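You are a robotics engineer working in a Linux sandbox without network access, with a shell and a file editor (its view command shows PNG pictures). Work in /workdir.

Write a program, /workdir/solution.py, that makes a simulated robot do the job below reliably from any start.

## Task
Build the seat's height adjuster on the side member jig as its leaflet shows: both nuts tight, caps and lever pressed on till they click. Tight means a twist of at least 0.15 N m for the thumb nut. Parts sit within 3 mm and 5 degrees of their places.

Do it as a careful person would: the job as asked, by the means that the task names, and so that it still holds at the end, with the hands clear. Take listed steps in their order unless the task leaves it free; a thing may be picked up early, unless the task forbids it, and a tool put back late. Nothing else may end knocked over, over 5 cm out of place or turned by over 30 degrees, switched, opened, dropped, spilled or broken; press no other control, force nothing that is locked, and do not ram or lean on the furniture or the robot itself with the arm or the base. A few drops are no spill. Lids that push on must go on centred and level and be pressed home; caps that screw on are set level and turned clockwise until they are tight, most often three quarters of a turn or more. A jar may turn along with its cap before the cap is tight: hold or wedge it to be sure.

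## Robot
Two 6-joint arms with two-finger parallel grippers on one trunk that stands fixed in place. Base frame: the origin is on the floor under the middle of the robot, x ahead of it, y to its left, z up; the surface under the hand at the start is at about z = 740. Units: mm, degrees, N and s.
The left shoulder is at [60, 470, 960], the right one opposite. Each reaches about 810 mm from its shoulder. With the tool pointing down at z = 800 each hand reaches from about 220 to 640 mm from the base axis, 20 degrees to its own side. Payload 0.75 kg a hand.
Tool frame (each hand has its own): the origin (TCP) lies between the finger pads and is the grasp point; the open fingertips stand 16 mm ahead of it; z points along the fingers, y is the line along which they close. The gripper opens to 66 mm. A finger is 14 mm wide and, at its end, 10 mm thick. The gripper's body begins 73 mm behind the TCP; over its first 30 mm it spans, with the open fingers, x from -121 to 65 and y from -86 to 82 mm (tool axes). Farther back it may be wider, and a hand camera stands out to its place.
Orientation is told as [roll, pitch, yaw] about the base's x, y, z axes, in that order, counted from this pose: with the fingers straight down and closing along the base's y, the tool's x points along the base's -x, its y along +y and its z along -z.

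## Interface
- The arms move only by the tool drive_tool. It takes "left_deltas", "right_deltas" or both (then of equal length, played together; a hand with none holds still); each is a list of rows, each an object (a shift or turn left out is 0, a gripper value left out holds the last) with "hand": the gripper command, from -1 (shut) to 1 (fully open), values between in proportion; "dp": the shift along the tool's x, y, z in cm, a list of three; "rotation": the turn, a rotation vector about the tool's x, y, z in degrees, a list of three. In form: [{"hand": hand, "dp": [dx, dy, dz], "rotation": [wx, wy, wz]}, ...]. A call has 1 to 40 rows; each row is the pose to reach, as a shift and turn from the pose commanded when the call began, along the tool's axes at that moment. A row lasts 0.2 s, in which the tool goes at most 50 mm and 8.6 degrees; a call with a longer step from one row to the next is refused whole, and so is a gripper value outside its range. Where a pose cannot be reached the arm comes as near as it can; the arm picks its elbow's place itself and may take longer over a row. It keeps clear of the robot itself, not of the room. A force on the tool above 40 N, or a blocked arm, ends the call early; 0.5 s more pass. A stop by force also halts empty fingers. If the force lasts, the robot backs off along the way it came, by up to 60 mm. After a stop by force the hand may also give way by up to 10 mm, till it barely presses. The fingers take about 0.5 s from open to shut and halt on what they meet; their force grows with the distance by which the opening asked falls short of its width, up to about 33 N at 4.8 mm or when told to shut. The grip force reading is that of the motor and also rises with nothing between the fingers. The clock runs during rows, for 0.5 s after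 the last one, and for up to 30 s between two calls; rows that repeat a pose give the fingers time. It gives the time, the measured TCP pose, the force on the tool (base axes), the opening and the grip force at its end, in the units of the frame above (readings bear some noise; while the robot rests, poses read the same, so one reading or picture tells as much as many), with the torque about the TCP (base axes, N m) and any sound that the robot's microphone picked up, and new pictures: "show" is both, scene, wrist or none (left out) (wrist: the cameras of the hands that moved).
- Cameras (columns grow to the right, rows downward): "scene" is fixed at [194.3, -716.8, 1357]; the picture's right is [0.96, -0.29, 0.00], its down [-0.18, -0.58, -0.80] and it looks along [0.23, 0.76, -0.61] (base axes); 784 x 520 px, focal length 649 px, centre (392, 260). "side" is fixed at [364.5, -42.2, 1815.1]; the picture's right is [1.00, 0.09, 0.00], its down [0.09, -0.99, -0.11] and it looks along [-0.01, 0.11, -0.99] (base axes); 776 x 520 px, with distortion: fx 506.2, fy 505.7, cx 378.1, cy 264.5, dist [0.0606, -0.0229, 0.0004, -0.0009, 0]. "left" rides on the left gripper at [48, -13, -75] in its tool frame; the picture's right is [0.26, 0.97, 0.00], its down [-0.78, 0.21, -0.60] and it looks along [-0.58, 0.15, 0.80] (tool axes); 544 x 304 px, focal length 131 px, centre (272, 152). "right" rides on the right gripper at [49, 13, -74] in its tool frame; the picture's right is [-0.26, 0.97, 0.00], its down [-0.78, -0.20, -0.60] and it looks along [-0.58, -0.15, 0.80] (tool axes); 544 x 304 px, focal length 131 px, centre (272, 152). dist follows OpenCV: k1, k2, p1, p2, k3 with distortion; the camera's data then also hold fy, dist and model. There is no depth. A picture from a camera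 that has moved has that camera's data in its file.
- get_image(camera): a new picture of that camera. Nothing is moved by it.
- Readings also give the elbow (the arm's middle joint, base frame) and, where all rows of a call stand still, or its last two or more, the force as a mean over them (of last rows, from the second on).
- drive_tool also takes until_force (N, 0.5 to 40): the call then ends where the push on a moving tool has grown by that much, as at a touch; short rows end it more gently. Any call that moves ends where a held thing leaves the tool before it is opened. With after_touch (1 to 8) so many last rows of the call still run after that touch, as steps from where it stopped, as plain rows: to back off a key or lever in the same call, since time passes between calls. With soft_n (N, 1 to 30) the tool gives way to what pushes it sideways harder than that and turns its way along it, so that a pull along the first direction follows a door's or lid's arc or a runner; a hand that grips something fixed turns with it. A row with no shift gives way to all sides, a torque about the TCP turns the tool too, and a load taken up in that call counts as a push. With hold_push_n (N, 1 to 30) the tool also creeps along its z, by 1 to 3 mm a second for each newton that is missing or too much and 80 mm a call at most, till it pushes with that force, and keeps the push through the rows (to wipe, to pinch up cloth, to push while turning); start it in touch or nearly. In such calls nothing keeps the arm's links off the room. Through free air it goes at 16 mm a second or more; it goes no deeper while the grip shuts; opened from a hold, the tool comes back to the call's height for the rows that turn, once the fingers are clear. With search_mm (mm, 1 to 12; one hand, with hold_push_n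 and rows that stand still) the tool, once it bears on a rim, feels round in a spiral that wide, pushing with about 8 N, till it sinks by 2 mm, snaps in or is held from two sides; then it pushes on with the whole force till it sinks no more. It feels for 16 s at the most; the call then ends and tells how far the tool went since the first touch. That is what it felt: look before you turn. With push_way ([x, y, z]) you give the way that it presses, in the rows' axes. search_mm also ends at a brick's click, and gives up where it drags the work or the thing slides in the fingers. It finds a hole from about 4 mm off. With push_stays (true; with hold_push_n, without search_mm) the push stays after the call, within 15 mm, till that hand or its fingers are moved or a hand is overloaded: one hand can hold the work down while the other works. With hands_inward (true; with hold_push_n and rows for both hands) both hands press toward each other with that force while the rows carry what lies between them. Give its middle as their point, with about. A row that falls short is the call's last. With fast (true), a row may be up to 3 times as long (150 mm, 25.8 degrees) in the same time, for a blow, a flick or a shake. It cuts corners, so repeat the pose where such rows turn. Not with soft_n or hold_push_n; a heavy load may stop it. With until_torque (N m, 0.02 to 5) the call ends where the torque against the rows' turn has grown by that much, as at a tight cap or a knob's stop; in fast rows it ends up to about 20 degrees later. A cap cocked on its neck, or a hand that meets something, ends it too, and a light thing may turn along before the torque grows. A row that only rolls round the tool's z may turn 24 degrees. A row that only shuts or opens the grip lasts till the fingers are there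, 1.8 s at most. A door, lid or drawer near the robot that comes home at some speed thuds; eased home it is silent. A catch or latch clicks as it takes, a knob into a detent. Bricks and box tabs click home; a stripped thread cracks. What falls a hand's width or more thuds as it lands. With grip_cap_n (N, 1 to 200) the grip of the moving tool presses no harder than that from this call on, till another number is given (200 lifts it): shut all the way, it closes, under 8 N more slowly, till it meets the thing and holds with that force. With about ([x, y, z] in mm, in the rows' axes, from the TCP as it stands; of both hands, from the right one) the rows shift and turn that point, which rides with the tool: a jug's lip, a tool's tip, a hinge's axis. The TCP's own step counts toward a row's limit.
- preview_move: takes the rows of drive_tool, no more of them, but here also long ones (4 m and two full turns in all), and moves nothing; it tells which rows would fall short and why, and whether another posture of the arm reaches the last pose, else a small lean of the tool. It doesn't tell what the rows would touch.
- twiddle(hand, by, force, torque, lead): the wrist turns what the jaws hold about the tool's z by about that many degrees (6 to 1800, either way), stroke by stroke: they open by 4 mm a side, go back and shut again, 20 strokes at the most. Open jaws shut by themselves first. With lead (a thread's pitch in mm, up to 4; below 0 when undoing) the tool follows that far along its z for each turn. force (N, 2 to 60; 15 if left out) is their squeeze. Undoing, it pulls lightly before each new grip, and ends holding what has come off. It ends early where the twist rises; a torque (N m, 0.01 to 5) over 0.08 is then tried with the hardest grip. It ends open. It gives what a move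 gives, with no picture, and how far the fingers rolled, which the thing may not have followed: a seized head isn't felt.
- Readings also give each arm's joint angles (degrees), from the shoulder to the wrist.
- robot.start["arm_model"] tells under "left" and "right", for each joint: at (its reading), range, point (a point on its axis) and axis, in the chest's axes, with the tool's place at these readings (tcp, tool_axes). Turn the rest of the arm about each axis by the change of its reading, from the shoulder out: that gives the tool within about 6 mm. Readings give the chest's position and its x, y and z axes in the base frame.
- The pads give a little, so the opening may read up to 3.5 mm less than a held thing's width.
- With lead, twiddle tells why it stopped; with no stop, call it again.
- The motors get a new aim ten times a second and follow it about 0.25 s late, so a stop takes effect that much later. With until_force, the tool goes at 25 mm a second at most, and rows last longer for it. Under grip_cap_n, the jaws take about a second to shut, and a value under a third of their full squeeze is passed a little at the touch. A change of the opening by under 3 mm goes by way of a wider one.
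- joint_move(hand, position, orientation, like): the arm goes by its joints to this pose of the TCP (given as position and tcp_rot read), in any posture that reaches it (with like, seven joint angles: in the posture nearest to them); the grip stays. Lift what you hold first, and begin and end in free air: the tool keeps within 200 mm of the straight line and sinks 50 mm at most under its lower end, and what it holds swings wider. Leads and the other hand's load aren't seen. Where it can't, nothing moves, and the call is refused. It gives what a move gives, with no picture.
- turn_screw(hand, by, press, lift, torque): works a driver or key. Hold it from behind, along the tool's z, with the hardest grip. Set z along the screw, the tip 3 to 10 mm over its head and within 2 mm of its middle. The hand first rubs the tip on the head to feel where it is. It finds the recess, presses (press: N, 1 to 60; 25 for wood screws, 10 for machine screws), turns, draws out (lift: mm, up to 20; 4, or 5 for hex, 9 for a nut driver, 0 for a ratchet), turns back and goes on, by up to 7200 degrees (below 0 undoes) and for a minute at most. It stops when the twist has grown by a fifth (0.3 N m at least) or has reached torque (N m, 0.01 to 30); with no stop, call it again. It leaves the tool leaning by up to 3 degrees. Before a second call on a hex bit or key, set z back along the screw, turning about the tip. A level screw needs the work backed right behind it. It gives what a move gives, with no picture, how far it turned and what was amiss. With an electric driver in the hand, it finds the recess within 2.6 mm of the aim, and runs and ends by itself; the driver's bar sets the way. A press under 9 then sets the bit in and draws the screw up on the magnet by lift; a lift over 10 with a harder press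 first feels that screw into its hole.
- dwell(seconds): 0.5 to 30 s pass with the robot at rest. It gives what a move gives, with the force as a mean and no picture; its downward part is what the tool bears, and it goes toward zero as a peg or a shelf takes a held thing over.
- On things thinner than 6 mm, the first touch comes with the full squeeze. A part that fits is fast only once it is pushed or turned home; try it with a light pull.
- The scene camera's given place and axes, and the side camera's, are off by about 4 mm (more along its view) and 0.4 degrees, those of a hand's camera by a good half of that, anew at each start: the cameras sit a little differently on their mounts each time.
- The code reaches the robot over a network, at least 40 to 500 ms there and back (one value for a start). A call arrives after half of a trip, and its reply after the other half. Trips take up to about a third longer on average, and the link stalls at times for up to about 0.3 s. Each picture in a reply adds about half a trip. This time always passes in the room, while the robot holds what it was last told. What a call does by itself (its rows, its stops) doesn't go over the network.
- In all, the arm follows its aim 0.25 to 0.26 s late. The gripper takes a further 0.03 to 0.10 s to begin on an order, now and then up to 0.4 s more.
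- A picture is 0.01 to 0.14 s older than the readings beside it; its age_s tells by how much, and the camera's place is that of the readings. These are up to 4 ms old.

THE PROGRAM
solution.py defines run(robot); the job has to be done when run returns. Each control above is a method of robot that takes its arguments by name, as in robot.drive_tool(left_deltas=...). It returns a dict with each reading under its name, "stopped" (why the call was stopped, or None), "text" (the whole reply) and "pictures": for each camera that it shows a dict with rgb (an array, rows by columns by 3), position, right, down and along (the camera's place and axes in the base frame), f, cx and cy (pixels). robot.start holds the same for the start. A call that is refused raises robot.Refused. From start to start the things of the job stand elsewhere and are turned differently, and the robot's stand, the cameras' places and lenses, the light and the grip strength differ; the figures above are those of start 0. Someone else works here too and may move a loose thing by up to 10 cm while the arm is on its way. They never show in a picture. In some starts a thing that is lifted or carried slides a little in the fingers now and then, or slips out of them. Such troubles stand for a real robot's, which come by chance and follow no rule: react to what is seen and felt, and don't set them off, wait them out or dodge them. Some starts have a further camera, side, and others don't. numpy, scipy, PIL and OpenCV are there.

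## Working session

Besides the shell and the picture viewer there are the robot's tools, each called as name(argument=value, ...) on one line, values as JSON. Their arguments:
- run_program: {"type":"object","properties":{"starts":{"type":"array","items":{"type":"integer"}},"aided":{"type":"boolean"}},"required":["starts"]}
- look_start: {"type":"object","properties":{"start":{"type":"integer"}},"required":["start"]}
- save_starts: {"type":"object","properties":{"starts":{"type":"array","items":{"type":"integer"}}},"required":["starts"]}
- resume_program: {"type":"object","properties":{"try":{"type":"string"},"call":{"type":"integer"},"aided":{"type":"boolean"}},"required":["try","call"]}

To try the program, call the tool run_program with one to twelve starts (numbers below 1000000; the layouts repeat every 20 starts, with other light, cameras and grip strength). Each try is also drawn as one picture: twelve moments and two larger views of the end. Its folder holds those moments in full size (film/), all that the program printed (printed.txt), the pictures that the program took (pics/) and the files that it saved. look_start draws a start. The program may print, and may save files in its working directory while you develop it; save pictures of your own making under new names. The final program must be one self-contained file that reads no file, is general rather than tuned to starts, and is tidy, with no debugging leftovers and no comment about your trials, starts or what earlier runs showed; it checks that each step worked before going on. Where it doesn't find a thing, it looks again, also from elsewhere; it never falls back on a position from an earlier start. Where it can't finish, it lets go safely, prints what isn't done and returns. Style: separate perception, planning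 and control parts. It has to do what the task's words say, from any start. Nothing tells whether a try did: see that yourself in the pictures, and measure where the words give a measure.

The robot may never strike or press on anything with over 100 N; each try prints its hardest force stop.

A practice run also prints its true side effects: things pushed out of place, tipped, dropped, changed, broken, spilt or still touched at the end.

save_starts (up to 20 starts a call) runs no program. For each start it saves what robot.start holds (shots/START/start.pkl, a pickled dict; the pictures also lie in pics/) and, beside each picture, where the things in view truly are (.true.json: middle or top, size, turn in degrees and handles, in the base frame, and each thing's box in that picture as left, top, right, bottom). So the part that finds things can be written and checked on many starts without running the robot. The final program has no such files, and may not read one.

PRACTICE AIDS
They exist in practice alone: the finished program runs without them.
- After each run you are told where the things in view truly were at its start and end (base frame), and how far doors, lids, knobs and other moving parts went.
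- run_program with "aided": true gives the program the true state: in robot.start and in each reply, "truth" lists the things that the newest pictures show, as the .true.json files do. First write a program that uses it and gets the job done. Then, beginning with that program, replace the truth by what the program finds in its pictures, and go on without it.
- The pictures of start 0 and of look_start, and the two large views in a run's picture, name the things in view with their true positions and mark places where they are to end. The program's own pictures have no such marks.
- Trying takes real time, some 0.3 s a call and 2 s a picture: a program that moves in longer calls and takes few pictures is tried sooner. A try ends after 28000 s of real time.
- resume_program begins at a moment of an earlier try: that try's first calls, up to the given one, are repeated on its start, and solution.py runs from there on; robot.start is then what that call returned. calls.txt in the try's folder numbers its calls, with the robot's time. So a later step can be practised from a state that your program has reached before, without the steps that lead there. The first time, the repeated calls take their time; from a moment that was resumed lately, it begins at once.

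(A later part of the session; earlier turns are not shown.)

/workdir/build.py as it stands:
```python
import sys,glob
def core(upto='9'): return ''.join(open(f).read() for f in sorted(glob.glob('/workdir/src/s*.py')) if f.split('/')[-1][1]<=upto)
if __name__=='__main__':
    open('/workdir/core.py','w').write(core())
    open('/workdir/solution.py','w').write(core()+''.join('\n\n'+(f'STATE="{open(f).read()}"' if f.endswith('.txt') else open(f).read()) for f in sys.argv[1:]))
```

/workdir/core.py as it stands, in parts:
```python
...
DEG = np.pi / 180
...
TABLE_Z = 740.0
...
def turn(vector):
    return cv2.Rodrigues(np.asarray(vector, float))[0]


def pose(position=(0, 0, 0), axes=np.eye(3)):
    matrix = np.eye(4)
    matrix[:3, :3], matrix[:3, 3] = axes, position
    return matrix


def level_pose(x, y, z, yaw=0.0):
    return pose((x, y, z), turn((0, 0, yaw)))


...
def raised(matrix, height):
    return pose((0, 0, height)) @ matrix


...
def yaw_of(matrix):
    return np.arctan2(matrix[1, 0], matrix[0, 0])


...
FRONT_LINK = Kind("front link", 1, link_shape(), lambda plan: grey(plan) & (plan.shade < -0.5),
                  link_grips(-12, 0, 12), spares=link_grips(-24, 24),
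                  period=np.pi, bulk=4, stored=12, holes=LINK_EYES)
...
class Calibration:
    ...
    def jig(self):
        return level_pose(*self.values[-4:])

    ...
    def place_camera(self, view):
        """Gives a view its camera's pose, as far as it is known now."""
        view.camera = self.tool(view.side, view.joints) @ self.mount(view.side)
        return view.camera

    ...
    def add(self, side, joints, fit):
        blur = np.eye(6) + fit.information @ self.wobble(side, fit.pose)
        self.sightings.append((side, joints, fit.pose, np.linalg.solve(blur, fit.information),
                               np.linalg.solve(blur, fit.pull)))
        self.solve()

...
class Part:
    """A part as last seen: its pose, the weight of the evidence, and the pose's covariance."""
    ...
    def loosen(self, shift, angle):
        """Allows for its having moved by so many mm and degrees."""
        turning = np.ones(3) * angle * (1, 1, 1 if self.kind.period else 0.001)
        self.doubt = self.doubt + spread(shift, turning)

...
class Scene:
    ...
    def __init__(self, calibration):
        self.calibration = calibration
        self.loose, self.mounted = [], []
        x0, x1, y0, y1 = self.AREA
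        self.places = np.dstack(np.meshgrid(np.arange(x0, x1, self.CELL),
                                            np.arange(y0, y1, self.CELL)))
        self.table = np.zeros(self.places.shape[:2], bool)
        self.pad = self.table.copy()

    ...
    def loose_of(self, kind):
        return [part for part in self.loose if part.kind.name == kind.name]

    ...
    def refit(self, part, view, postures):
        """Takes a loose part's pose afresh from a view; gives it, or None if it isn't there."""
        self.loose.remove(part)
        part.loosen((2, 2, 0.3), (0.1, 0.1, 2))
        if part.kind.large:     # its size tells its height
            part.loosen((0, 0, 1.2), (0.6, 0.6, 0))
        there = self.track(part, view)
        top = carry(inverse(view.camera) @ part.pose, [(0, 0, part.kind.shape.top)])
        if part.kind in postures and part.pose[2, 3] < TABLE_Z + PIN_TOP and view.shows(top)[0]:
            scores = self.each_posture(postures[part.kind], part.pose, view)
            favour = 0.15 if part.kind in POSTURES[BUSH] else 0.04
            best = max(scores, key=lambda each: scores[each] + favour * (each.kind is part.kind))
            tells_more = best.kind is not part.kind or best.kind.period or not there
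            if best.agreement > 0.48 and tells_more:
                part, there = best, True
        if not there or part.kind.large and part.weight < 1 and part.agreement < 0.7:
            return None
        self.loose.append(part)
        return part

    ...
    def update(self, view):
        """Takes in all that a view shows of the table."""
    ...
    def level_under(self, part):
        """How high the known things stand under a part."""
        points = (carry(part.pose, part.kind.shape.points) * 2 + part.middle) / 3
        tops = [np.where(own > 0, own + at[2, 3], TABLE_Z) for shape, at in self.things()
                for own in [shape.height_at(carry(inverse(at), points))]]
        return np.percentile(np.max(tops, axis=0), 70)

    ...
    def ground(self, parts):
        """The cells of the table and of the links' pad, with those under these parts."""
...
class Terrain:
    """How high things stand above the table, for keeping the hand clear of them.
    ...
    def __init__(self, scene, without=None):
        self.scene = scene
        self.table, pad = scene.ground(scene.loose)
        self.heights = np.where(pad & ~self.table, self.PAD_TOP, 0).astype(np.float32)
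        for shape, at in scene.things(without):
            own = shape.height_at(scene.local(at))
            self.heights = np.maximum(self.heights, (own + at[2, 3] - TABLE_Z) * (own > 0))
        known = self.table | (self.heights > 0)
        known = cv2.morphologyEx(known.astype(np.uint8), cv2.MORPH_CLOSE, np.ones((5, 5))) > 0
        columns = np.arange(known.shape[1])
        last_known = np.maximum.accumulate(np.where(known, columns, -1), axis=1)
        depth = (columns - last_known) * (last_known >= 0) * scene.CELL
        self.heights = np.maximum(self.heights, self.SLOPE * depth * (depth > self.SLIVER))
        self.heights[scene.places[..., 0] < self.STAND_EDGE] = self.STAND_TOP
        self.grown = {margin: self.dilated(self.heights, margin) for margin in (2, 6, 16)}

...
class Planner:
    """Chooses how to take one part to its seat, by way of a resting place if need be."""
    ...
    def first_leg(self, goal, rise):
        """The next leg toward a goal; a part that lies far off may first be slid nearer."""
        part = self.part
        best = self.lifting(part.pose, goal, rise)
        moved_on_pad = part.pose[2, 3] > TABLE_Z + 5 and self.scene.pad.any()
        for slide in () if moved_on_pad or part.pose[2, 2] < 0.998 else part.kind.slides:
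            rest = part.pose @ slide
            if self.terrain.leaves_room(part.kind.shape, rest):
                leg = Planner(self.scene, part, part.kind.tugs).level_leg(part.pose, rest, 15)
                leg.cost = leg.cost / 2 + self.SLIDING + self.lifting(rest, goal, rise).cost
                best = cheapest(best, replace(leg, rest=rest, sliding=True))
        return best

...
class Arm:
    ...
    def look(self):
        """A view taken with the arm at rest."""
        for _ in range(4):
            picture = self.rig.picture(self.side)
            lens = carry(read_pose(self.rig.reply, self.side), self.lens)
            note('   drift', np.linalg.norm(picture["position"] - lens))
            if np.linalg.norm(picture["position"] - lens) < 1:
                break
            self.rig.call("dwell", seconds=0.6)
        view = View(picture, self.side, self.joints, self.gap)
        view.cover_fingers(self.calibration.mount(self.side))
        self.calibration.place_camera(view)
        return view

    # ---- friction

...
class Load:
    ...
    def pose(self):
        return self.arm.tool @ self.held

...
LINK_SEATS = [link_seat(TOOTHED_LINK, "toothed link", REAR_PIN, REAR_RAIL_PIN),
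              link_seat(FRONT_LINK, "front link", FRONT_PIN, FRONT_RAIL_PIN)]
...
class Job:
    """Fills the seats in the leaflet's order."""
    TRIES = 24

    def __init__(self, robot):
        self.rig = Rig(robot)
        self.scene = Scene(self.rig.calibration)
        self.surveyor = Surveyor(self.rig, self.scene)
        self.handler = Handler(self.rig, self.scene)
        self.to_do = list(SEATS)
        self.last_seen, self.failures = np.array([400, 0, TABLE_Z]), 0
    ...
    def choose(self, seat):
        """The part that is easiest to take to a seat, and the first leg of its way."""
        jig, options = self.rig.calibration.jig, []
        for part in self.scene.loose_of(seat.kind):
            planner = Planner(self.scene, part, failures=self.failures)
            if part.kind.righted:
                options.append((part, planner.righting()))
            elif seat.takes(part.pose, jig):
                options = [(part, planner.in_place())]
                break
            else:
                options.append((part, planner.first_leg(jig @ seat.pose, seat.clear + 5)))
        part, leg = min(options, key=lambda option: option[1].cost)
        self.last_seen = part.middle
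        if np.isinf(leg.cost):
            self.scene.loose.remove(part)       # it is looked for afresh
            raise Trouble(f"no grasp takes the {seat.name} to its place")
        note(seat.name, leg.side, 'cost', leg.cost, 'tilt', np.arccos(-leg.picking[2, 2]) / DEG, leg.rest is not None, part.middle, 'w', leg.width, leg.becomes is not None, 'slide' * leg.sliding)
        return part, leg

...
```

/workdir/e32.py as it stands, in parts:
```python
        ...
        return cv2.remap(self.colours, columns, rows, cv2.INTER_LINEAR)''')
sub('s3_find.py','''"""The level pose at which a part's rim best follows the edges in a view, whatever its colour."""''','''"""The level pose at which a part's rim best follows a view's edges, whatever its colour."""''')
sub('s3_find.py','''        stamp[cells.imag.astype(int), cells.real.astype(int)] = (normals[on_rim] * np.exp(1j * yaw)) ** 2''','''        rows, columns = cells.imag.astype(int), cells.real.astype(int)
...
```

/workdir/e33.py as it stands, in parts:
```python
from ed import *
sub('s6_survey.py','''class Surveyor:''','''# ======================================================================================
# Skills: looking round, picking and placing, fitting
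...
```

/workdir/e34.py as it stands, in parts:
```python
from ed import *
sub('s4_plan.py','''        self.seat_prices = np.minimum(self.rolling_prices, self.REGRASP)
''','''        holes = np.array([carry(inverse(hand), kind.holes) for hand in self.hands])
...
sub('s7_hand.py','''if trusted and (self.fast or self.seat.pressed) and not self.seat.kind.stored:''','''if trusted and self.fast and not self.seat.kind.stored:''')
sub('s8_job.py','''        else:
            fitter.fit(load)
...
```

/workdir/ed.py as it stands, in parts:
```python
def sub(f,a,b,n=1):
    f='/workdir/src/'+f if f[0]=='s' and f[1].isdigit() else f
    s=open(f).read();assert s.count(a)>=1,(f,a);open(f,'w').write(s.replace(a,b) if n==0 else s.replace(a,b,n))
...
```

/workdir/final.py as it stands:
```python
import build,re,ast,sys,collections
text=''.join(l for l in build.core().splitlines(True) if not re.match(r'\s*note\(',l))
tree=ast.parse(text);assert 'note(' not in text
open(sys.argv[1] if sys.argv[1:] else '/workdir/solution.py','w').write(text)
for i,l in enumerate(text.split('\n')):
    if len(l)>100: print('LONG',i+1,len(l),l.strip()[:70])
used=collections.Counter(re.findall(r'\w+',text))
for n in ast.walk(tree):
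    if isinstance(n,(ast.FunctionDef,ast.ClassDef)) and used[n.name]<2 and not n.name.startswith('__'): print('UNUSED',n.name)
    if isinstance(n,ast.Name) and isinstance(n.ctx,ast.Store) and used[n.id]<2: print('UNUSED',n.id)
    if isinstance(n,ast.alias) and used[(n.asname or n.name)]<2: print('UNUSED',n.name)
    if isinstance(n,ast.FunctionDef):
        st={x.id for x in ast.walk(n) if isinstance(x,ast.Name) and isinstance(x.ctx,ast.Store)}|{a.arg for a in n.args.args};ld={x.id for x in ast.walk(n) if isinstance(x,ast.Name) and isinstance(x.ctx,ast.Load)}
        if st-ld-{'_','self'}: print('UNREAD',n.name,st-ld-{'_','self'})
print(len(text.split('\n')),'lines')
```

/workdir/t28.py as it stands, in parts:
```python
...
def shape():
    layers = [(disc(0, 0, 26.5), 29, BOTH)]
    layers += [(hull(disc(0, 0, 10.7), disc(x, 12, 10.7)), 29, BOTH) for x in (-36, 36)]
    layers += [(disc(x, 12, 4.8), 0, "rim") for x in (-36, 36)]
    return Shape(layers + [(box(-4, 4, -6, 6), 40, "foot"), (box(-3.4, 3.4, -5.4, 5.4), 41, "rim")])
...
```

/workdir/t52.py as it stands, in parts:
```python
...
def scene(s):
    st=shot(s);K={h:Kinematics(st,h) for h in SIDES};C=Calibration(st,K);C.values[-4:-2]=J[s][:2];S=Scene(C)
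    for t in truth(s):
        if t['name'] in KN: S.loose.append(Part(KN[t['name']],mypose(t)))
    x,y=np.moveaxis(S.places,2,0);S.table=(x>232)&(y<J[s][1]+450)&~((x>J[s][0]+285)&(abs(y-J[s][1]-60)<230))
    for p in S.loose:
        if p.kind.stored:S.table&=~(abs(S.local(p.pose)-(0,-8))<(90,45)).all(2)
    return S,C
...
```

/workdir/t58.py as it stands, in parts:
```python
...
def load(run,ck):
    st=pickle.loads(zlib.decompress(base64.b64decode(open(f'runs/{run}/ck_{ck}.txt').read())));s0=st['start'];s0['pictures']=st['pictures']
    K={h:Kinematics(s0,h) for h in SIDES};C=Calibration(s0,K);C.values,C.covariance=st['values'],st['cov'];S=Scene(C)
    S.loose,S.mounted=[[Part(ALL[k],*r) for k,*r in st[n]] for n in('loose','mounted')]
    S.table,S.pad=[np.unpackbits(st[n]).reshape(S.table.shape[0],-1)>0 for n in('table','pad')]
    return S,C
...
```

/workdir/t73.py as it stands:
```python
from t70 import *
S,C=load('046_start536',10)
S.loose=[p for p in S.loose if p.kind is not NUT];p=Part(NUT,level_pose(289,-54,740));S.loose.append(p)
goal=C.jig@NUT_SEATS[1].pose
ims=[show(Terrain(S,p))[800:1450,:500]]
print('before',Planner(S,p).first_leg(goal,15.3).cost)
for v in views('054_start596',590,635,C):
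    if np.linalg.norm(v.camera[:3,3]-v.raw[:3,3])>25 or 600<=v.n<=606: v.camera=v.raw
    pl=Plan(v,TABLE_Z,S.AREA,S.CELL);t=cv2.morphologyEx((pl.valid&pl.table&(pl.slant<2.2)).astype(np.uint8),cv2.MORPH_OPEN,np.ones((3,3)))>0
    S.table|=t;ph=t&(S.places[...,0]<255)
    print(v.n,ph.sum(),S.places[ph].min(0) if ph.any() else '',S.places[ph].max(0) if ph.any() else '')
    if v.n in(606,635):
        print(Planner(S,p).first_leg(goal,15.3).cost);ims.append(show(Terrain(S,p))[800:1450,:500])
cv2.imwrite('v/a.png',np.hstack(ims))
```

View /workdir/v/a.png

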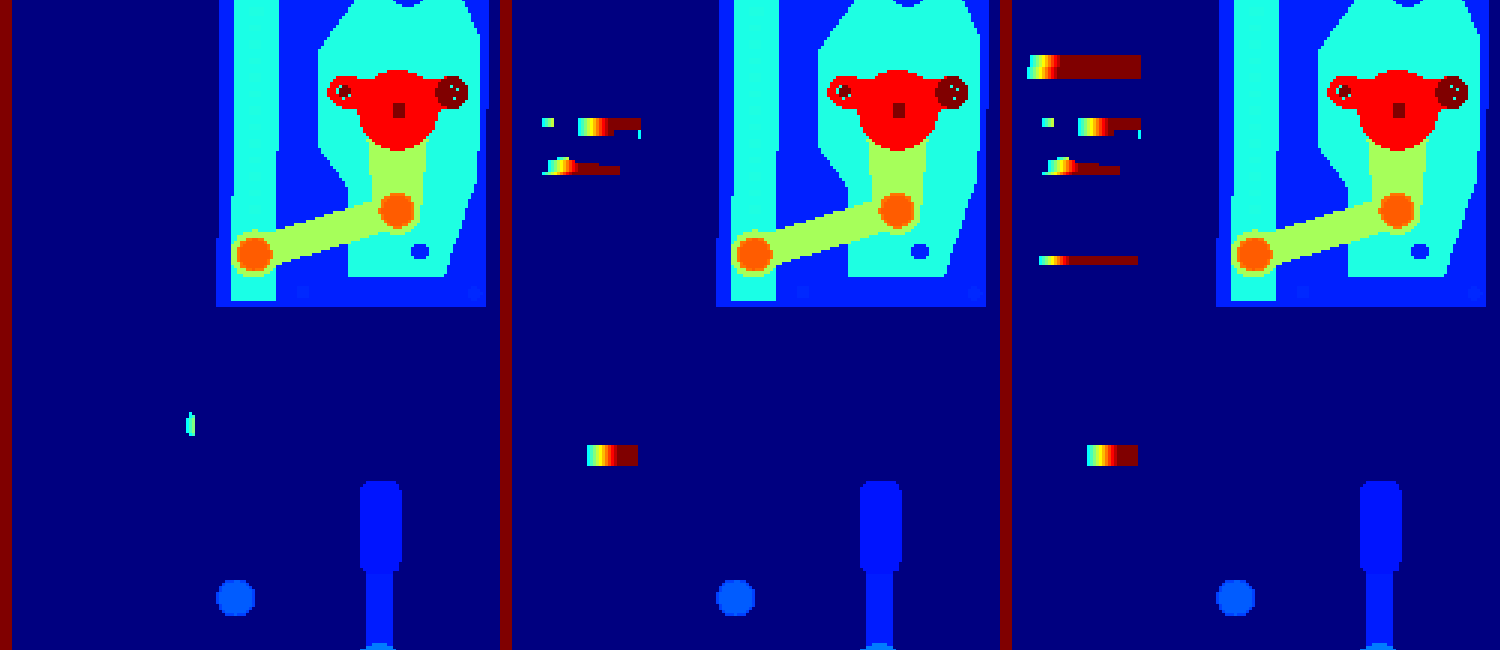

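```bash
cd /workdir && cat > e37.py <<'E'
from ed import sub
sub('s4_plan.py','''        columns = np.arange(known.shape[1])
        last_known''','''        columns = np.arange(known.shape[1])
        front = cv2.medianBlur(known.argmax(1).clip(0, 255).astype(np.uint8)[:, None], 101)
        known &= columns + 2 >= front       # specks on the floor can have the table's colour
        last_known''')
sub('s4_plan.py','''        moved_on_pad = part.pose[2, 3] > TABLE_Z + 5 and self.scene.pad.any()
''','''        moved_on_pad = part.pose[2, 3] > TABLE_Z + 5 and part.kind.name in self.scene.handled
''')
sub('s3_find.py','''        self.loose, self.mounted = [], []
''','''        self.loose, self.mounted, self.handled = [], [], set()
''')
sub('s3_find.py','''        self.loose.remove(part)
        self.table, self.pad = self.ground([part])
''','''        self.loose.remove(part)
        self.handled.add(part.kind.name)
        self.table, self.pad = self.ground([part])

    def distrust(self, part):
        """Takes a large part to lie level after all; any other is forgotten, and sought afresh."""
        self.loose.remove(part)
        x, y, _ = part.middle
        on_pad = self.pad[np.linalg.norm(self.places - (x, y), axis=2) < 5].any()
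        foot = max(self.level_under(part), TABLE_Z + part.kind.stored * on_pad)
        level = level_pose(x, y, foot, yaw_of(part.pose)) @ level_pose(*-part.kind.shape.middle, 0)
        if part.kind.large and not np.allclose(level, part.pose, atol=0.01):
            self.loose.append(Part(part.kind, level, 0.3))
            self.loose[-1].loosen((3, 3, 0.6), (0.1, 0.1, 3))
''')
sub('s8_job.py','''            self.scene.loose.remove(part)       # it is looked for afresh
''','''            self.scene.distrust(part)
''')
sub('s8_job.py','TRIES = 24','TRIES = 30')
sub('s6_survey.py','''            self.calibration.place_camera(view)
            self.scene.update(view)
''','''            self.calibration.place_camera(view)
            self.scene.update(view)
        _, self.scene.pad = self.scene.ground(self.scene.loose)
''')
E
python3 e37.py && grep -n "\.pad" src/*.py && python3 build.py dev.py x9.py && cp final_054.py solution.py && python3 t73.py | grep -v '^[0-9][0-9][0-9] ' && cat > t74.py <<'E'
from t70 import *
import glob,os
# old against new terrain on recorded states, and the level fallback
import core
for run in sorted(glob.glob('runs/046_start*'))+sorted(glob.glob('runs/048_start*')):
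    try: S,C=load(os.path.basename(run),12)
    except Exception as e: print(run,e);continue
    new=Terrain(S).heights
    mb=cv2.medianBlur;core.cv2.medianBlur=lambda a,k:0*a
    old=Terrain(S).heights;core.cv2.medianBlur=mb
    d=(new!=old)
    print(run,d.sum(),'raised',(new>old).sum(),S.places[d].min(0) if d.any() else '',S.places[d].max(0) if d.any() else '')
S,C=load('041_start524',3);goal=C.jig@LINK_SEATS[1].pose
_,S.pad=S.ground(S.loose);p=S.loose_of(FRONT_LINK)[0];S.loose.remove(p)
for dz,r in((6,0),(12,0),(0,22),(-9,0)):
    q=Part(FRONT_LINK,raised(p.pose,dz)@pose(axes=turn((r*DEG,0,0))));S.loose.append(q);a=Planner(S,q).first_leg(goal,22.7).cost
    S.distrust(q);q=S.loose_of(FRONT_LINK)[0];b=Planner(S,q).first_leg(goal,22.7).cost;S.distrust(q);print(dz,r,a,b,q.middle,len(S.loose_of(FRONT_LINK)))
E
timeout 250 python3 t74.py
```

```text
src/s3_find.py:205:        self.pad = self.table.copy()
src/s3_find.py:389:        self.table, self.pad = self.ground([part])
src/s3_find.py:395:        on_pad = self.pad[np.linalg.norm(self.places - (x, y), axis=2) < 5].any()
src/s3_find.py:404:        table, pad = self.table.copy(), self.pad.copy()
src/s6_survey.py:127:        _, self.scene.pad = self.scene.ground(self.scene.loose)
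before 2.464887416020683
2.464887416020683
2.464887416020683
runs/046_start528 558 raised 0 [194. -20.] [240. 234.]
runs/046_start529 243 raised 0 [ 194. -214.] [230. 144.]
runs/046_start530 165 raised 0 [ 200. -220.] [230. -10.]
runs/046_start531 856 raised 0 [194. -86.] [278. 168.]
runs/046_start532 148 raised 0 [ 194. -188.] [224. -74.]
runs/046_start533 667 raised 0 [194. -70.] [230. 200.]
runs/046_start534 17 raised 0 [ 266. -290.] [ 276. -286.]
runs/046_start535 771 raised 0 [ 196. -142.] [280.  16.]
runs/046_start536 28 raised 0 [262. 132.] [272. 142.]
runs/046_start537 89 raised 0 [194. -88.] [228. 122.]
runs/046_start538 0 raised 0  
runs/046_start539 373 raised 0 [194. -30.] [228. 132.]
runs/048_start552 215 raised 0 [ 196. -206.] [228. 162.]
runs/048_start553 345 raised 0 [194. -86.] [230. 182.]
runs/048_start554 762 raised 0 [194.   2.] [276.  46.]
runs/048_start555 48 raised 0 [ 256. -160.] [ 278. -154.]
runs/048_start559 167 raised 0 [198.  68.] [228.  92.]
runs/048_start560 20 raised 0 [214.  22.] [222.  28.]
runs/048_start561 1314 raised 0 [ 194. -204.] [278. 294.]
runs/048_start562 436 raised 0 [ 194. -102.] [228. 212.]
runs/048_start567 615 raised 0 [208.   2.] [276.  70.]
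runs/048_start568 407 raised 0 [198. -34.] [238. 154.]
runs/048_start569 212 raised 0 [ 194. -236.] [232. 116.]
runs/048_start571 0 raised 0  
6 0 18.883393545334513 18.943970972077267 [572.68  21.48 752.  ] 0
12 0 18.828622382042475 18.943970972077267 [572.68  21.48 752.  ] 0
0 22 inf 18.943970972077267 [572.68  21.48 752.  ] 0
-9 0 inf 18.943970972077267 [572.68  21.48 752.  ] 0
```

```bash
cd /workdir && python3 final.py && cp solution.py final_055.py && rm -rf src_055 && cp -r src src_055 && diff final_054.py solution.py; python3 -c "import solution"; awk 'length>100' solution.py | wc -l; grep -n "note(\|open(\"\|pickle\|truth" solution.py | grep -v "arm.open\|self.open"
```

```text
UNUSED run
2442 lines
908c908
<         self.loose, self.mounted = [], []
---
>         self.loose, self.mounted, self.handled = [], [], set()
1090a1091
>         self.handled.add(part.kind.name)
1092a1094,1104
>     def distrust(self, part):
>         """Takes a large part to lie level after all; any other is forgotten, and sought afresh."""
>         self.loose.remove(part)
>         x, y, _ = part.middle
>         on_pad = self.pad[np.linalg.norm(self.places - (x, y), axis=2) < 5].any()
>         foot = max(self.level_under(part), TABLE_Z + part.kind.stored * on_pad)
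>         level = level_pose(x, y, foot, yaw_of(part.pose)) @ level_pose(*-part.kind.shape.middle, 0)
>         if part.kind.large and not np.allclose(level, part.pose, atol=0.01):
>             self.loose.append(Part(part.kind, level, 0.3))
>             self.loose[-1].loosen((3, 3, 0.6), (0.1, 0.1, 3))
> 
1192a1205,1206
>         front = cv2.medianBlur(known.argmax(1).clip(0, 255).astype(np.uint8)[:, None], 101)
>         known &= columns + 2 >= front       # specks on the floor can have the table's colour
1389c1403
<         moved_on_pad = part.pose[2, 3] > TABLE_Z + 5 and self.scene.pad.any()
---
>         moved_on_pad = part.pose[2, 3] > TABLE_Z + 5 and part.kind.name in self.scene.handled
1888a1903
>         _, self.scene.pad = self.scene.ground(self.scene.loose)
2327c2342
<     TRIES = 24
---
>     TRIES = 30
2355c2370
<             self.scene.loose.remove(part)       # it is looked for afresh
---
>             self.scene.distrust(part)
0
```

run_program(starts=[620,622,624,628,629,632,633,635,636,639])

```text
start 620: the program ran to its end; ended at 1021 s after 650 calls; force stops 0; side effects: none; picture: runs/055_start620/film.png
truly, at the start (base frame, mm): pivot bush middle [364.0, 300.0, 745.0], turned 172.0 degrees; pivot bush middle [306.0, 288.0, 745.0], turned -123.0 degrees; front link middle [505.0, 277.0, 755.0], turned -79.0 degrees; toothed link middle [537.0, 100.0, 755.0], turned -79.0 degrees; ratchet unit middle [524.0, -85.0, 760.0], turned -94.0 degrees; retaining cap middle [277.0, 397.0, 747.0], turned 39.0 degrees; retaining cap middle [333.0, 370.0, 747.0], turned -93.0 degrees; retaining cap middle [380.0, 247.0, 747.0], turned 2.0 degrees; retaining cap middle [255.0, 311.0, 747.0], turned -93.0 degrees; thumb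 nut middle [398.0, -147.0, 748.0], turned -121.0 degrees; thumb nut middle [354.0, -314.0, 748.0], turned 51.0 degrees; height lever middle [569.0, -170.0, 748.0], turned -13.0 degrees; hub cap middle [317.0, -188.0, 747.0], turned -75.0 degrees; link pad middle [523.0, 182.0, 746.0], turned -79.0 degrees; height adjuster leaflet middle [725.0, 135.0, 873.0], turned -90.0 degrees
truly, at the end (base frame, mm): pivot bush middle [400.0, -24.0, 771.0], turned -141.0 degrees; pivot bush middle [400.0, 175.0, 771.0], turned -141.0 degrees; front link middle [352.0, 161.0, 771.0], turned 18.0 degrees; toothed link middle [355.0, -18.0, 771.0], turned -162.0 degrees; ratchet unit middle [400.0, 42.0, 786.0], turned -90.0 degrees; retaining cap middle [400.0, 175.0, 783.0], turned 8.0 degrees; retaining cap middle [305.0, -55.0, 783.0], turned -33.0 degrees; retaining cap middle [400.0, -25.0, 783.0], turned 33.0 degrees; retaining cap middle [305.0, 145.0, 783.0], turned -122.0 degrees; thumb nut middle [436.0, 54.0, 804.0], turned -86.0 degrees; thumb nut middle [364.0, 54.0, 804.0], turned 139.0 degrees; height lever middle [399.0, 96.0, 804.0], turned -90.0 degrees; hub cap middle [400.0, 42.0, 816.0], turned 1.0 degrees; knurled nut middle [545.0, -420.0, 748.0], turned 90.0 degrees; gear middle [380.0, -680.0, 754.0], turned 90.0 degrees; gearbox cover middle [549.0, -510.0, 748.0], turned -90.0 degrees
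bush on the front pivot: the pivot bush is not where it was
The height adjuster is built.

start 622: the program ran to its end; ended at 1060 s after 762 calls; force stops 0; side effects: none; picture: runs/055_start622/film.png
truly, at the start (base frame, mm): pivot bush middle [639.0, 308.0, 745.0], turned -111.0 degrees; pivot bush middle [267.0, 270.0, 745.0], turned 139.0 degrees; front link middle [538.0, 272.0, 755.0], turned -90.0 degrees; toothed link middle [537.0, 92.0, 755.0], turned -90.0 degrees; ratchet unit middle [542.0, -84.0, 760.0], turned 7.0 degrees; retaining cap middle [403.0, 280.0, 747.0], turned 60.0 degrees; retaining cap middle [258.0, 26.0, 747.0], turned -112.0 degrees; retaining cap middle [266.0, 175.0, 747.0], turned -132.0 degrees; retaining cap middle [351.0, 262.0, 747.0], turned 70.0 degrees; thumb nut middle [286.0, -142.0, 748.0], turned -43.0 degrees; thumb nut middle [544.0, -193.0, 748.0], turned 106.0 degrees; height lever middle [443.0, -189.0, 748.0], turned 108.0 degrees; hub cap middle [310.0, -223.0, 747.0], turned 135.0 degrees; link pad middle [538.0, 175.0, 746.0], turned -90.0 degrees
truly, at the end (base frame, mm): pivot bush middle [400.0, -25.0, 771.0], turned -156.0 degrees; pivot bush middle [400.0, 176.0, 771.0], turned 113.0 degrees; front link middle [352.0, 161.0, 771.0], turned 18.0 degrees; toothed link middle [356.0, -19.0, 771.0], turned -163.0 degrees; ratchet unit middle [400.0, 42.0, 786.0], turned -90.0 degrees; retaining cap middle [400.0, 175.0, 783.0], turned 45.0 degrees; retaining cap middle [400.0, -25.0, 783.0], turned 114.0 degrees; retaining cap middle [305.0, 145.0, 783.0], turned 168.0 degrees; retaining cap middle [305.0, -55.0, 783.0], turned -5.0 degrees; thumb nut middle [436.0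, 54.0, 804.0], turned -37.0 degrees; thumb nut middle [364.0, 54.0, 804.0], turned 114.0 degrees; height lever middle [400.0, 97.0, 804.0], turned -90.0 degrees; hub cap middle [400.0, 42.0, 816.0], turned -105.0 degrees; knurled nut middle [545.0, -420.0, 748.0], turned 90.0 degrees; gear middle [380.0, -680.0, 754.0], turned 90.0 degrees; gearbox cover middle [549.0, -510.0, 748.0], turned -90.0 degrees
The height adjuster is built.

start 624: the program ran to its end; ended at 1028 s after 712 calls; force stops 0; side effects: none; picture: runs/055_start624/film.png
truly, at the start (base frame, mm): pivot bush middle [346.0, 144.0, 745.0], turned -152.0 degrees; pivot bush middle [315.0, -20.0, 745.0], turned -9.0 degrees; front link middle [571.0, 21.0, 755.0], turned -85.0 degrees; toothed link middle [586.0, -158.0, 755.0], turned -85.0 degrees; ratchet unit middle [591.0, -346.0, 760.0], turned 80.0 degrees; retaining cap middle [525.0, 152.0, 747.0], turned 94.0 degrees; retaining cap middle [366.0, 39.0, 747.0], turned -149.0 degrees; retaining cap middle [397.0, 131.0, 747.0], turned 19.0 degrees; retaining cap middle [325.0, 96.0, 747.0], turned 160.0 degrees; thumb nut middle [309.0, -106.0, 748.0], turned 40.0 degrees; thumb nut middle [362.0, -371.0, 748.0], turned -110.0 degrees; height lever middle [473.0, -496.0, 748.0], turned 14.0 degrees; hub cap middle [423.0, -392.0, 747.0], turned 177.0 degrees; link pad middle [580.0, -76.0, 746.0], turned -85.0 degrees
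truly, at the end (base frame, mm): pivot bush middle [450.0, -76.0, 771.0], turned 68.0 degrees; pivot bush middle [450.0, -275.0, 771.0], turned -35.0 degrees; front link middle [402.0, -91.0, 771.0], turned -163.0 degrees; toothed link middle [406.0, -269.0, 771.0], turned -163.0 degrees; ratchet unit middle [451.0, -208.0, 786.0], turned -90.0 degrees; retaining cap middle [355.0, -105.0, 783.0], turned -58.0 degrees; retaining cap middle [450.0, -275.0, 783.0], turned -169.0 degrees; retaining cap middle [355.0, -305.0, 783.0], turned -177.0 degrees; retaining cap middle [450.0, -75.0, 783.0], turned 146.0 degrees; thumb nut middle [414.0, -196.0, 804.0], turned 57.0 degrees; thumb nut middle [486.0, -196.0, 804.0], turned -147.0 degrees; height lever middle [451.0, -153.0, 804.0], turned -90.0 degrees; hub cap middle [451.0, -208.0, 816.0], turned -169.0 degrees; orange work shirt middle [567.0, 630.0, 742.0]; knurled nut middle [595.0, -670.0, 748.0], turned 90.0 degrees; gearbox cover middle [599.0, -760.0, 748.0], turned -90.0 degrees
bush on the front pivot: the pivot bush is not where it was
The height adjuster is built.

start 628: the program ran to its end; ended at 1034 s after 608 calls; force stops 0; side effects: none; picture: runs/055_start628/film.png
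truly, at the start (base frame, mm): pivot bush middle [268.0, 173.0, 745.0], turned -138.0 degrees; pivot bush middle [244.0, -2.0, 745.0], turned -178.0 degrees; front link middle [558.0, 315.0, 755.0], turned -93.0 degrees; toothed link middle [546.0, 135.0, 755.0], turned -93.0 degrees; ratchet unit middle [568.0, -54.0, 760.0], turned -92.0 degrees; retaining cap middle [328.0, 249.0, 747.0], turned -145.0 degrees; retaining cap middle [444.0, 278.0, 747.0], turned -75.0 degrees; retaining cap middle [384.0, 325.0, 747.0], turned 2.0 degrees; retaining cap middle [304.0, 367.0, 747.0], turned 45.0 degrees; thumb nut middle [330.0, -156.0, 748.0], turned -161.0 degrees; thumb nut middle [292.0, -276.0, 748.0], turned 133.0 degrees; height lever middle [478.0, -162.0, 748.0], turned 158.0 degrees; hub cap middle [475.0, -310.0, 747.0], turned -55.0 degrees; link pad middle [552.0, 218.0, 746.0], turned -93.0 degrees; height adjuster leaflet middle [740.0, 105.0, 873.0], turned -88.0 degrees; knurled nut middle [545.0, -420.0, 748.0], turned 90.0 degrees
truly, at the end (base frame, mm): pivot bush middle [400.0, 175.0, 771.0], turned 175.0 degrees; pivot bush middle [400.0, -25.0, 771.0], turned 67.0 degrees; front link middle [352.0, 160.0, 771.0], turned 18.0 degrees; toothed link middle [355.0, -18.0, 771.0], turned -162.0 degrees; ratchet unit middle [400.0, 42.0, 786.0], turned -90.0 degrees; retaining cap middle [305.0, -55.0, 783.0], turned -116.0 degrees; retaining cap middle [400.0, -25.0, 783.0], turned -90.0 degrees; retaining cap middle [400.0, 175.0, 783.0], turned -14.0 degrees; retaining cap middle [305.0, 145.0, 783.0], turned 44.0 degrees; thumb nut middle [436.0, 54.0, 804.0], turned -150.0 degrees; thumb nut middle [364.0, 54.0, 804.0], turned -140.0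 degrees; height lever middle [400.0, 97.0, 804.0], turned -90.0 degrees; hub cap middle [400.0, 42.0, 816.0], turned 34.0 degrees; knurled nut middle [545.0, -420.0, 748.0], turned 90.0 degrees; gearbox cover middle [549.0, -510.0, 748.0], turned -90.0 degrees; gear middle [380.0, -680.0, 754.0], turned 90.0 degrees
bush on the rear pivot: the pivot bush is not where it was
The height adjuster is built.

start 629: the program ran to its end; ended at 1010 s after 590 calls; force stops 0; side effects: none; picture: runs/055_start629/film.png
truly, at the start (base frame, mm): pivot bush middle [245.0, -257.0, 745.0], turned 71.0 degrees; pivot bush middle [421.0, 58.0, 745.0], turned 179.0 degrees; front link middle [555.0, 72.0, 755.0], turned -90.0 degrees; toothed link middle [553.0, -108.0, 755.0], turned -90.0 degrees; ratchet unit middle [549.0, -259.0, 760.0], turned -76.0 degrees; retaining cap middle [348.0, 200.0, 747.0], turned -77.0 degrees; retaining cap middle [357.0, 67.0, 747.0], turned 4.0 degrees; retaining cap middle [257.0, -152.0, 747.0], turned -65.0 degrees; retaining cap middle [399.0, 157.0, 747.0], turned 35.0 degrees; thumb nut middle [270.0, -376.0, 748.0], turned 8.0 degrees; thumb nut middle [324.0, -325.0, 748.0], turned 20.0 degrees; height lever middle [503.0, -390.0, 748.0], turned 32.0 degrees; hub cap middle [363.0, -432.0, 747.0], turned 175.0 degrees; orange work shirt middle [517.0, 680.0, 742.0]
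truly, at the end (base frame, mm): pivot bush middle [400.0, -224.0, 771.0], turned 103.0 degrees; pivot bush middle [400.0, -24.0, 771.0], turned 179.0 degrees; front link middle [352.0, -39.0, 771.0], turned 18.0 degrees; toothed link middle [356.0, -218.0, 771.0], turned -162.0 degrees; ratchet unit middle [400.0, -158.0, 786.0], turned -90.0 degrees; retaining cap middle [305.0, -55.0, 783.0], turned -131.0 degrees; retaining cap middle [400.0, -25.0, 783.0], turned -11.0 degrees; retaining cap middle [400.0, -225.0, 783.0], turned -33.0 degrees; retaining cap middle [305.0, -255.0, 783.0], turned -10.0 degrees; thumb nut middle [364.0, -146.0, 804.0], turned 7.0 degrees; thumb nut middle [436.0, -146.0, 804.0], turned 16.0 degrees; height lever middle [400.0, -104.0, 804.0], turned -90.0 degrees; hub cap middle [400.0, -158.0, 816.0], turned -140.0 degrees; knurled nut middle [545.0, -620.0, 748.0], turned 90.0 degrees; orange work shirt middle [517.0, 680.0, 742.0]; gearbox cover middle [549.0, -710.0, 748.0], turned -90.0 degrees
hub cap: the hub cap is not where it was
The height adjuster is built.

start 632: the program ran to its end; ended at 922 s after 555 calls; force stops 0; side effects: none; picture: runs/055_start632/film.png
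truly, at the start (base frame, mm): pivot bush middle [294.0, 201.0, 745.0], turned 8.0 degrees; pivot bush middle [265.0, -113.0, 745.0], turned 84.0 degrees; front link middle [501.0, 131.0, 755.0], turned -79.0 degrees; toothed link middle [535.0, -45.0, 755.0], turned -79.0 degrees; ratchet unit middle [548.0, -220.0, 760.0], turned -96.0 degrees; retaining cap middle [302.0, 138.0, 747.0], turned -103.0 degrees; retaining cap middle [289.0, 48.0, 747.0], turned 19.0 degrees; retaining cap middle [335.0, 50.0, 747.0], turned 104.0 degrees; retaining cap middle [368.0, 194.0, 747.0], turned -167.0 degrees; thumb nut middle [399.0, -531.0, 748.0], turned -75.0 degrees; thumb nut middle [341.0, -431.0, 748.0], turned 45.0 degrees; height lever middle [517.0, -337.0, 748.0], turned -24.0 degrees; hub cap middle [253.0, -323.0, 747.0], turned 29.0 degrees; link pad middle [520.0, 36.0, 746.0], turned -79.0 degrees; knurled nut middle [545.0, -620.0, 748.0], turned 90.0 degrees
truly, at the end (base frame, mm): pivot bush middle [400.0, -25.0, 771.0], turned 63.0 degrees; pivot bush middle [400.0, -225.0, 771.0], turned 110.0 degrees; front link middle [352.0, -39.0, 771.0], turned 18.0 degrees; toothed link middle [357.0, -219.0, 771.0], turned -162.0 degrees; ratchet unit middle [399.0, -158.0, 786.0], turned -90.0 degrees; retaining cap middle [400.0, -25.0, 783.0], turned -149.0 degrees; retaining cap middle [305.0, -255.0, 783.0], turned 117.0 degrees; retaining cap middle [400.0, -225.0, 783.0], turned 88.0 degrees; retaining cap middle [305.0, -55.0, 783.0], turned -18.0 degrees; thumb nut middle [436.0, -146.0, 804.0], turned -40.0 degrees; thumb nut middle [364.0, -146.0, 804.0], turned -84.0 degrees; height lever middle [400.0, -104.0, 804.0], turned -90.0 degrees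; hub cap middle [399.0, -158.0, 816.0], turned 59.0 degrees; knurled nut middle [545.0, -620.0, 748.0], turned 90.0 degrees; orange work shirt middle [517.0, 680.0, 742.0]; gearbox cover middle [549.0, -710.0, 748.0], turned -90.0 degrees
cap on the rear pivot: the retaining cap is not where it was
The height adjuster is built.

start 633: the program ran to its end; ended at 962 s after 571 calls; force stops 0; side effects: none; picture: runs/055_start633/film.png
truly, at the start (base frame, mm): pivot bush middle [314.0, 354.0, 745.0], turned -126.0 degrees; pivot bush middle [430.0, 306.0, 745.0], turned -75.0 degrees; front link middle [559.0, 309.0, 755.0], turned -96.0 degrees; toothed link middle [540.0, 131.0, 755.0], turned -96.0 degrees; ratchet unit middle [542.0, -28.0, 760.0], turned -109.0 degrees; retaining cap middle [356.0, 263.0, 747.0], turned -170.0 degrees; retaining cap middle [290.0, 267.0, 747.0], turned -116.0 degrees; retaining cap middle [407.0, 354.0, 747.0], turned 11.0 degrees; retaining cap middle [257.0, 147.0, 747.0], turned 116.0 degrees; thumb nut middle [564.0, -173.0, 748.0], turned -100.0 degrees; thumb nut middle [445.0, -270.0, 748.0], turned -132.0 degrees; height lever middle [477.0, -124.0, 748.0], turned 0.0 degrees; hub cap middle [352.0, -248.0, 747.0], turned -20.0 degrees; link pad middle [549.0, 213.0, 746.0], turned -96.0 degrees; knurled nut middle [545.0, -420.0, 748.0], turned 90.0 degrees
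truly, at the end (base frame, mm): pivot bush middle [400.0, 176.0, 771.0], turned -141.0 degrees; pivot bush middle [400.0, -25.0, 771.0], turned -166.0 degrees; front link middle [353.0, 161.0, 771.0], turned 18.0 degrees; toothed link middle [356.0, -18.0, 771.0], turned -162.0 degrees; ratchet unit middle [399.0, 42.0, 786.0], turned -90.0 degrees; retaining cap middle [400.0, -25.0, 783.0], turned 101.0 degrees; retaining cap middle [400.0, 175.0, 783.0], turned -117.0 degrees; retaining cap middle [305.0, -55.0, 783.0], turned 43.0 degrees; retaining cap middle [305.0, 145.0, 783.0], turned 56.0 degrees; thumb nut middle [364.0, 54.0, 804.0], turned -92.0 degrees; thumb nut middle [436.0, 54.0, 804.0], turned -112.0 degrees; height lever middle [400.0, 96.0, 804.0], turned -90.0 degrees; hub cap middle [399.0, 42.0, 816.0], turned -94.0 degrees; gear middle [380.0, -680.0, 754.0], turned 90.0 degrees; knurled nut middle [545.0, -420.0, 748.0], turned 90.0 degrees; gearbox cover middle [549.0, -510.0, 748.0], turned -90.0 degrees
The height adjuster is built.

start 635: the program ran to its end; ended at 1366 s after 554 calls; force stops 0; side effects: none; picture: runs/055_start635/film.png
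truly, at the start (base frame, mm): pivot bush middle [318.0, 170.0, 745.0], turned -65.0 degrees; pivot bush middle [317.0, 111.0, 745.0], turned 104.0 degrees; front link middle [613.0, 221.0, 755.0], turned -94.0 degrees; toothed link middle [598.0, 41.0, 755.0], turned -94.0 degrees; ratchet unit middle [604.0, -116.0, 760.0], turned -90.0 degrees; retaining cap middle [458.0, 336.0, 747.0], turned -44.0 degrees; retaining cap middle [380.0, 232.0, 747.0], turned -23.0 degrees; retaining cap middle [471.0, 190.0, 747.0], turned -85.0 degrees; retaining cap middle [310.0, 268.0, 747.0], turned -70.0 degrees; thumb nut middle [312.0, -139.0, 748.0], turned -67.0 degrees; thumb nut middle [335.0, -204.0, 748.0], turned 85.0 degrees; height lever middle [526.0, -212.0, 748.0], turned -17.0 degrees; hub cap middle [348.0, -287.0, 747.0], turned -107.0 degrees
truly, at the end (base frame, mm): pivot bush middle [450.0, 126.0, 771.0], turned -66.0 degrees; pivot bush middle [450.0, -75.0, 771.0], turned 54.0 degrees; front link middle [402.0, 111.0, 771.0], turned 18.0 degrees; toothed link middle [406.0, -68.0, 771.0], turned -162.0 degrees; ratchet unit middle [538.0, -114.0, 766.0], turned 3.0 degrees; retaining cap middle [450.0, -75.0, 783.0], turned 141.0 degrees; retaining cap middle [355.0, 95.0, 783.0], turned -39.0 degrees; retaining cap middle [355.0, -105.0, 783.0], turned -74.0 degrees; retaining cap middle [450.0, 125.0, 783.0], turned -60.0 degrees; thumb nut middle [312.0, -139.0, 748.0], turned -67.0 degrees; thumb nut middle [335.0, -204.0, 748.0], turned 85.0 degrees; height lever middle [526.0, -212.0, 748.0], turned -17.0 degrees; hub cap middle [348.0, -287.0, 747.0], turned -107.0 degrees; knurled nut middle [595.0, -470.0, 748.0], turned 90.0 degrees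; gearbox cover middle [599.0, -560.0, 748.0], turned -90.0 degrees; gear middle [430.0, -730.0, 754.0], turned 90.0 degrees
toothed link: the right arm was stopped: stopped in row 18 (right hand): the held thing left the tool; the commanded pose is now the measured one
ratchet unit: the right arm was stopped: stopped in row 33 (right hand): the held thing left the tool; the commanded pose is now the measured one
ratchet unit: no grasp takes the ratchet unit to its place
ratchet unit: the ratchet unit is not where it was
ratchet unit: no grasp takes the ratchet unit to its place
ratchet unit: the ratchet unit is not where it was
ratchet unit: no grasp takes the ratchet unit to its place
ratchet unit: the ratchet unit is not where it was
ratchet unit: no grasp takes the ratchet unit to its place
ratchet unit: the ratchet unit is not where it was
ratchet unit: no grasp takes the ratchet unit to its place
ratchet unit: the ratchet unit is not where it was
ratchet unit: no grasp takes the ratchet unit to its place
ratchet unit: the ratchet unit is not where it was
ratchet unit: no grasp takes the ratchet unit to its place
ratchet unit: the ratchet unit is not where it was
The work was broken off: the ratchet unit was given up
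Not done: ratchet unit, nut on the far stud, nut on the near stud, lever, hub cap

start 636: the program ran to its end; ended at 1013 s after 664 calls; force stops 0; side effects: none; picture: runs/055_start636/film.png
truly, at the start (base frame, mm): pivot bush middle [315.0, 124.0, 745.0], turned 29.0 degrees; pivot bush middle [308.0, 201.0, 745.0], turned 135.0 degrees; front link middle [574.0, 269.0, 755.0], turned -83.0 degrees; toothed link middle [595.0, 91.0, 755.0], turned -83.0 degrees; ratchet unit middle [580.0, -198.0, 760.0], turned 114.0 degrees; retaining cap middle [435.0, 222.0, 747.0], turned 93.0 degrees; retaining cap middle [413.0, 325.0, 747.0], turned 113.0 degrees; retaining cap middle [326.0, 291.0, 747.0], turned -45.0 degrees; retaining cap middle [364.0, 240.0, 747.0], turned 119.0 degrees; thumb nut middle [293.0, -55.0, 748.0], turned -10.0 degrees; thumb nut middle [308.0, -217.0, 748.0], turned 110.0 degrees; height lever middle [439.0, -328.0, 748.0], turned -89.0 degrees; hub cap middle [344.0, -334.0, 747.0], turned 29.0 degrees; link pad middle [586.0, 173.0, 746.0], turned -83.0 degrees
truly, at the end (base frame, mm): pivot bush middle [450.0, 125.0, 771.0], turned -19.0 degrees; pivot bush middle [450.0, -75.0, 771.0], turned 2.0 degrees; front link middle [402.0, 110.0, 771.0], turned 18.0 degrees; toothed link middle [406.0, -69.0, 771.0], turned -163.0 degrees; ratchet unit middle [450.0, -8.0, 786.0], turned -90.0 degrees; retaining cap middle [450.0, -75.0, 783.0], turned -57.0 degrees; retaining cap middle [355.0, 95.0, 783.0], turned 113.0 degrees; retaining cap middle [450.0, 125.0, 783.0], turned -61.0 degrees; retaining cap middle [355.0, -105.0, 783.0], turned -17.0 degrees; thumb nut middle [486.0, 4.0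, 804.0], turned 29.0 degrees; thumb nut middle [414.0, 4.0, 804.0], turned 27.0 degrees; height lever middle [450.0, 46.0, 804.0], turned -90.0 degrees; hub cap middle [450.0, -8.0, 816.0], turned -47.0 degrees; knurled nut middle [595.0, -470.0, 748.0], turned 90.0 degrees; gearbox cover middle [599.0, -560.0, 748.0], turned -90.0 degrees; gear middle [430.0, -730.0, 754.0], turned 90.0 degrees
The height adjuster is built.

start 639: the program ran to its end; ended at 1036 s after 586 calls; force stops 0; side effects: none; picture: runs/055_start639/film.png
truly, at the start (base frame, mm): pivot bush middle [429.0, 133.0, 745.0], turned 88.0 degrees; pivot bush middle [439.0, 277.0, 745.0], turned 111.0 degrees; front link middle [559.0, 178.0, 755.0], turned -92.0 degrees; toothed link middle [552.0, -2.0, 755.0], turned -92.0 degrees; ratchet unit middle [532.0, -144.0, 760.0], turned -75.0 degrees; retaining cap middle [512.0, 292.0, 747.0], turned -105.0 degrees; retaining cap middle [321.0, 175.0, 747.0], turned 168.0 degrees; retaining cap middle [273.0, 143.0, 747.0], turned -6.0 degrees; retaining cap middle [408.0, 212.0, 747.0], turned -160.0 degrees; thumb nut middle [269.0, -3.0, 748.0], turned 95.0 degrees; thumb nut middle [344.0, -439.0, 748.0], turned 4.0 degrees; height lever middle [445.0, -281.0, 748.0], turned 13.0 degrees; hub cap middle [281.0, -218.0, 747.0], turned 173.0 degrees; link pad middle [556.0, 81.0, 746.0], turned -92.0 degrees
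truly, at the end (base frame, mm): pivot bush middle [400.0, -125.0, 771.0], turned 165.0 degrees; pivot bush middle [400.0, 76.0, 771.0], turned 96.0 degrees; front link middle [352.0, 61.0, 771.0], turned 18.0 degrees; toothed link middle [356.0, -118.0, 771.0], turned -162.0 degrees; ratchet unit middle [400.0, -58.0, 786.0], turned -90.0 degrees; retaining cap middle [305.0, -155.0, 783.0], turned 88.0 degrees; retaining cap middle [400.0, 75.0, 783.0], turned 153.0 degrees; retaining cap middle [305.0, 45.0, 783.0], turned -67.0 degrees; retaining cap middle [400.0, -125.0, 783.0], turned 104.0 degrees; thumb nut middle [364.0, -46.0, 804.0], turned 137.0 degrees; thumb nut middle [436.0, -46.0, 804.0], turned -59.0 degrees; height lever middle [401.0, -3.0, 804.0], turned -90.0 degrees; hub cap middle [400.0, -58.0, 816.0], turned -171.0 degrees; knurled nut middle [545.0, -520.0, 748.0], turned 90.0 degrees; gearbox cover middle [549.0, -610.0, 748.0], turned -90.0 degrees; gear middle [380.0, -780.0, 754.0], turned 90.0 degrees
cap on the rear pivot: the retaining cap is not where it was
The height adjuster is built.
```

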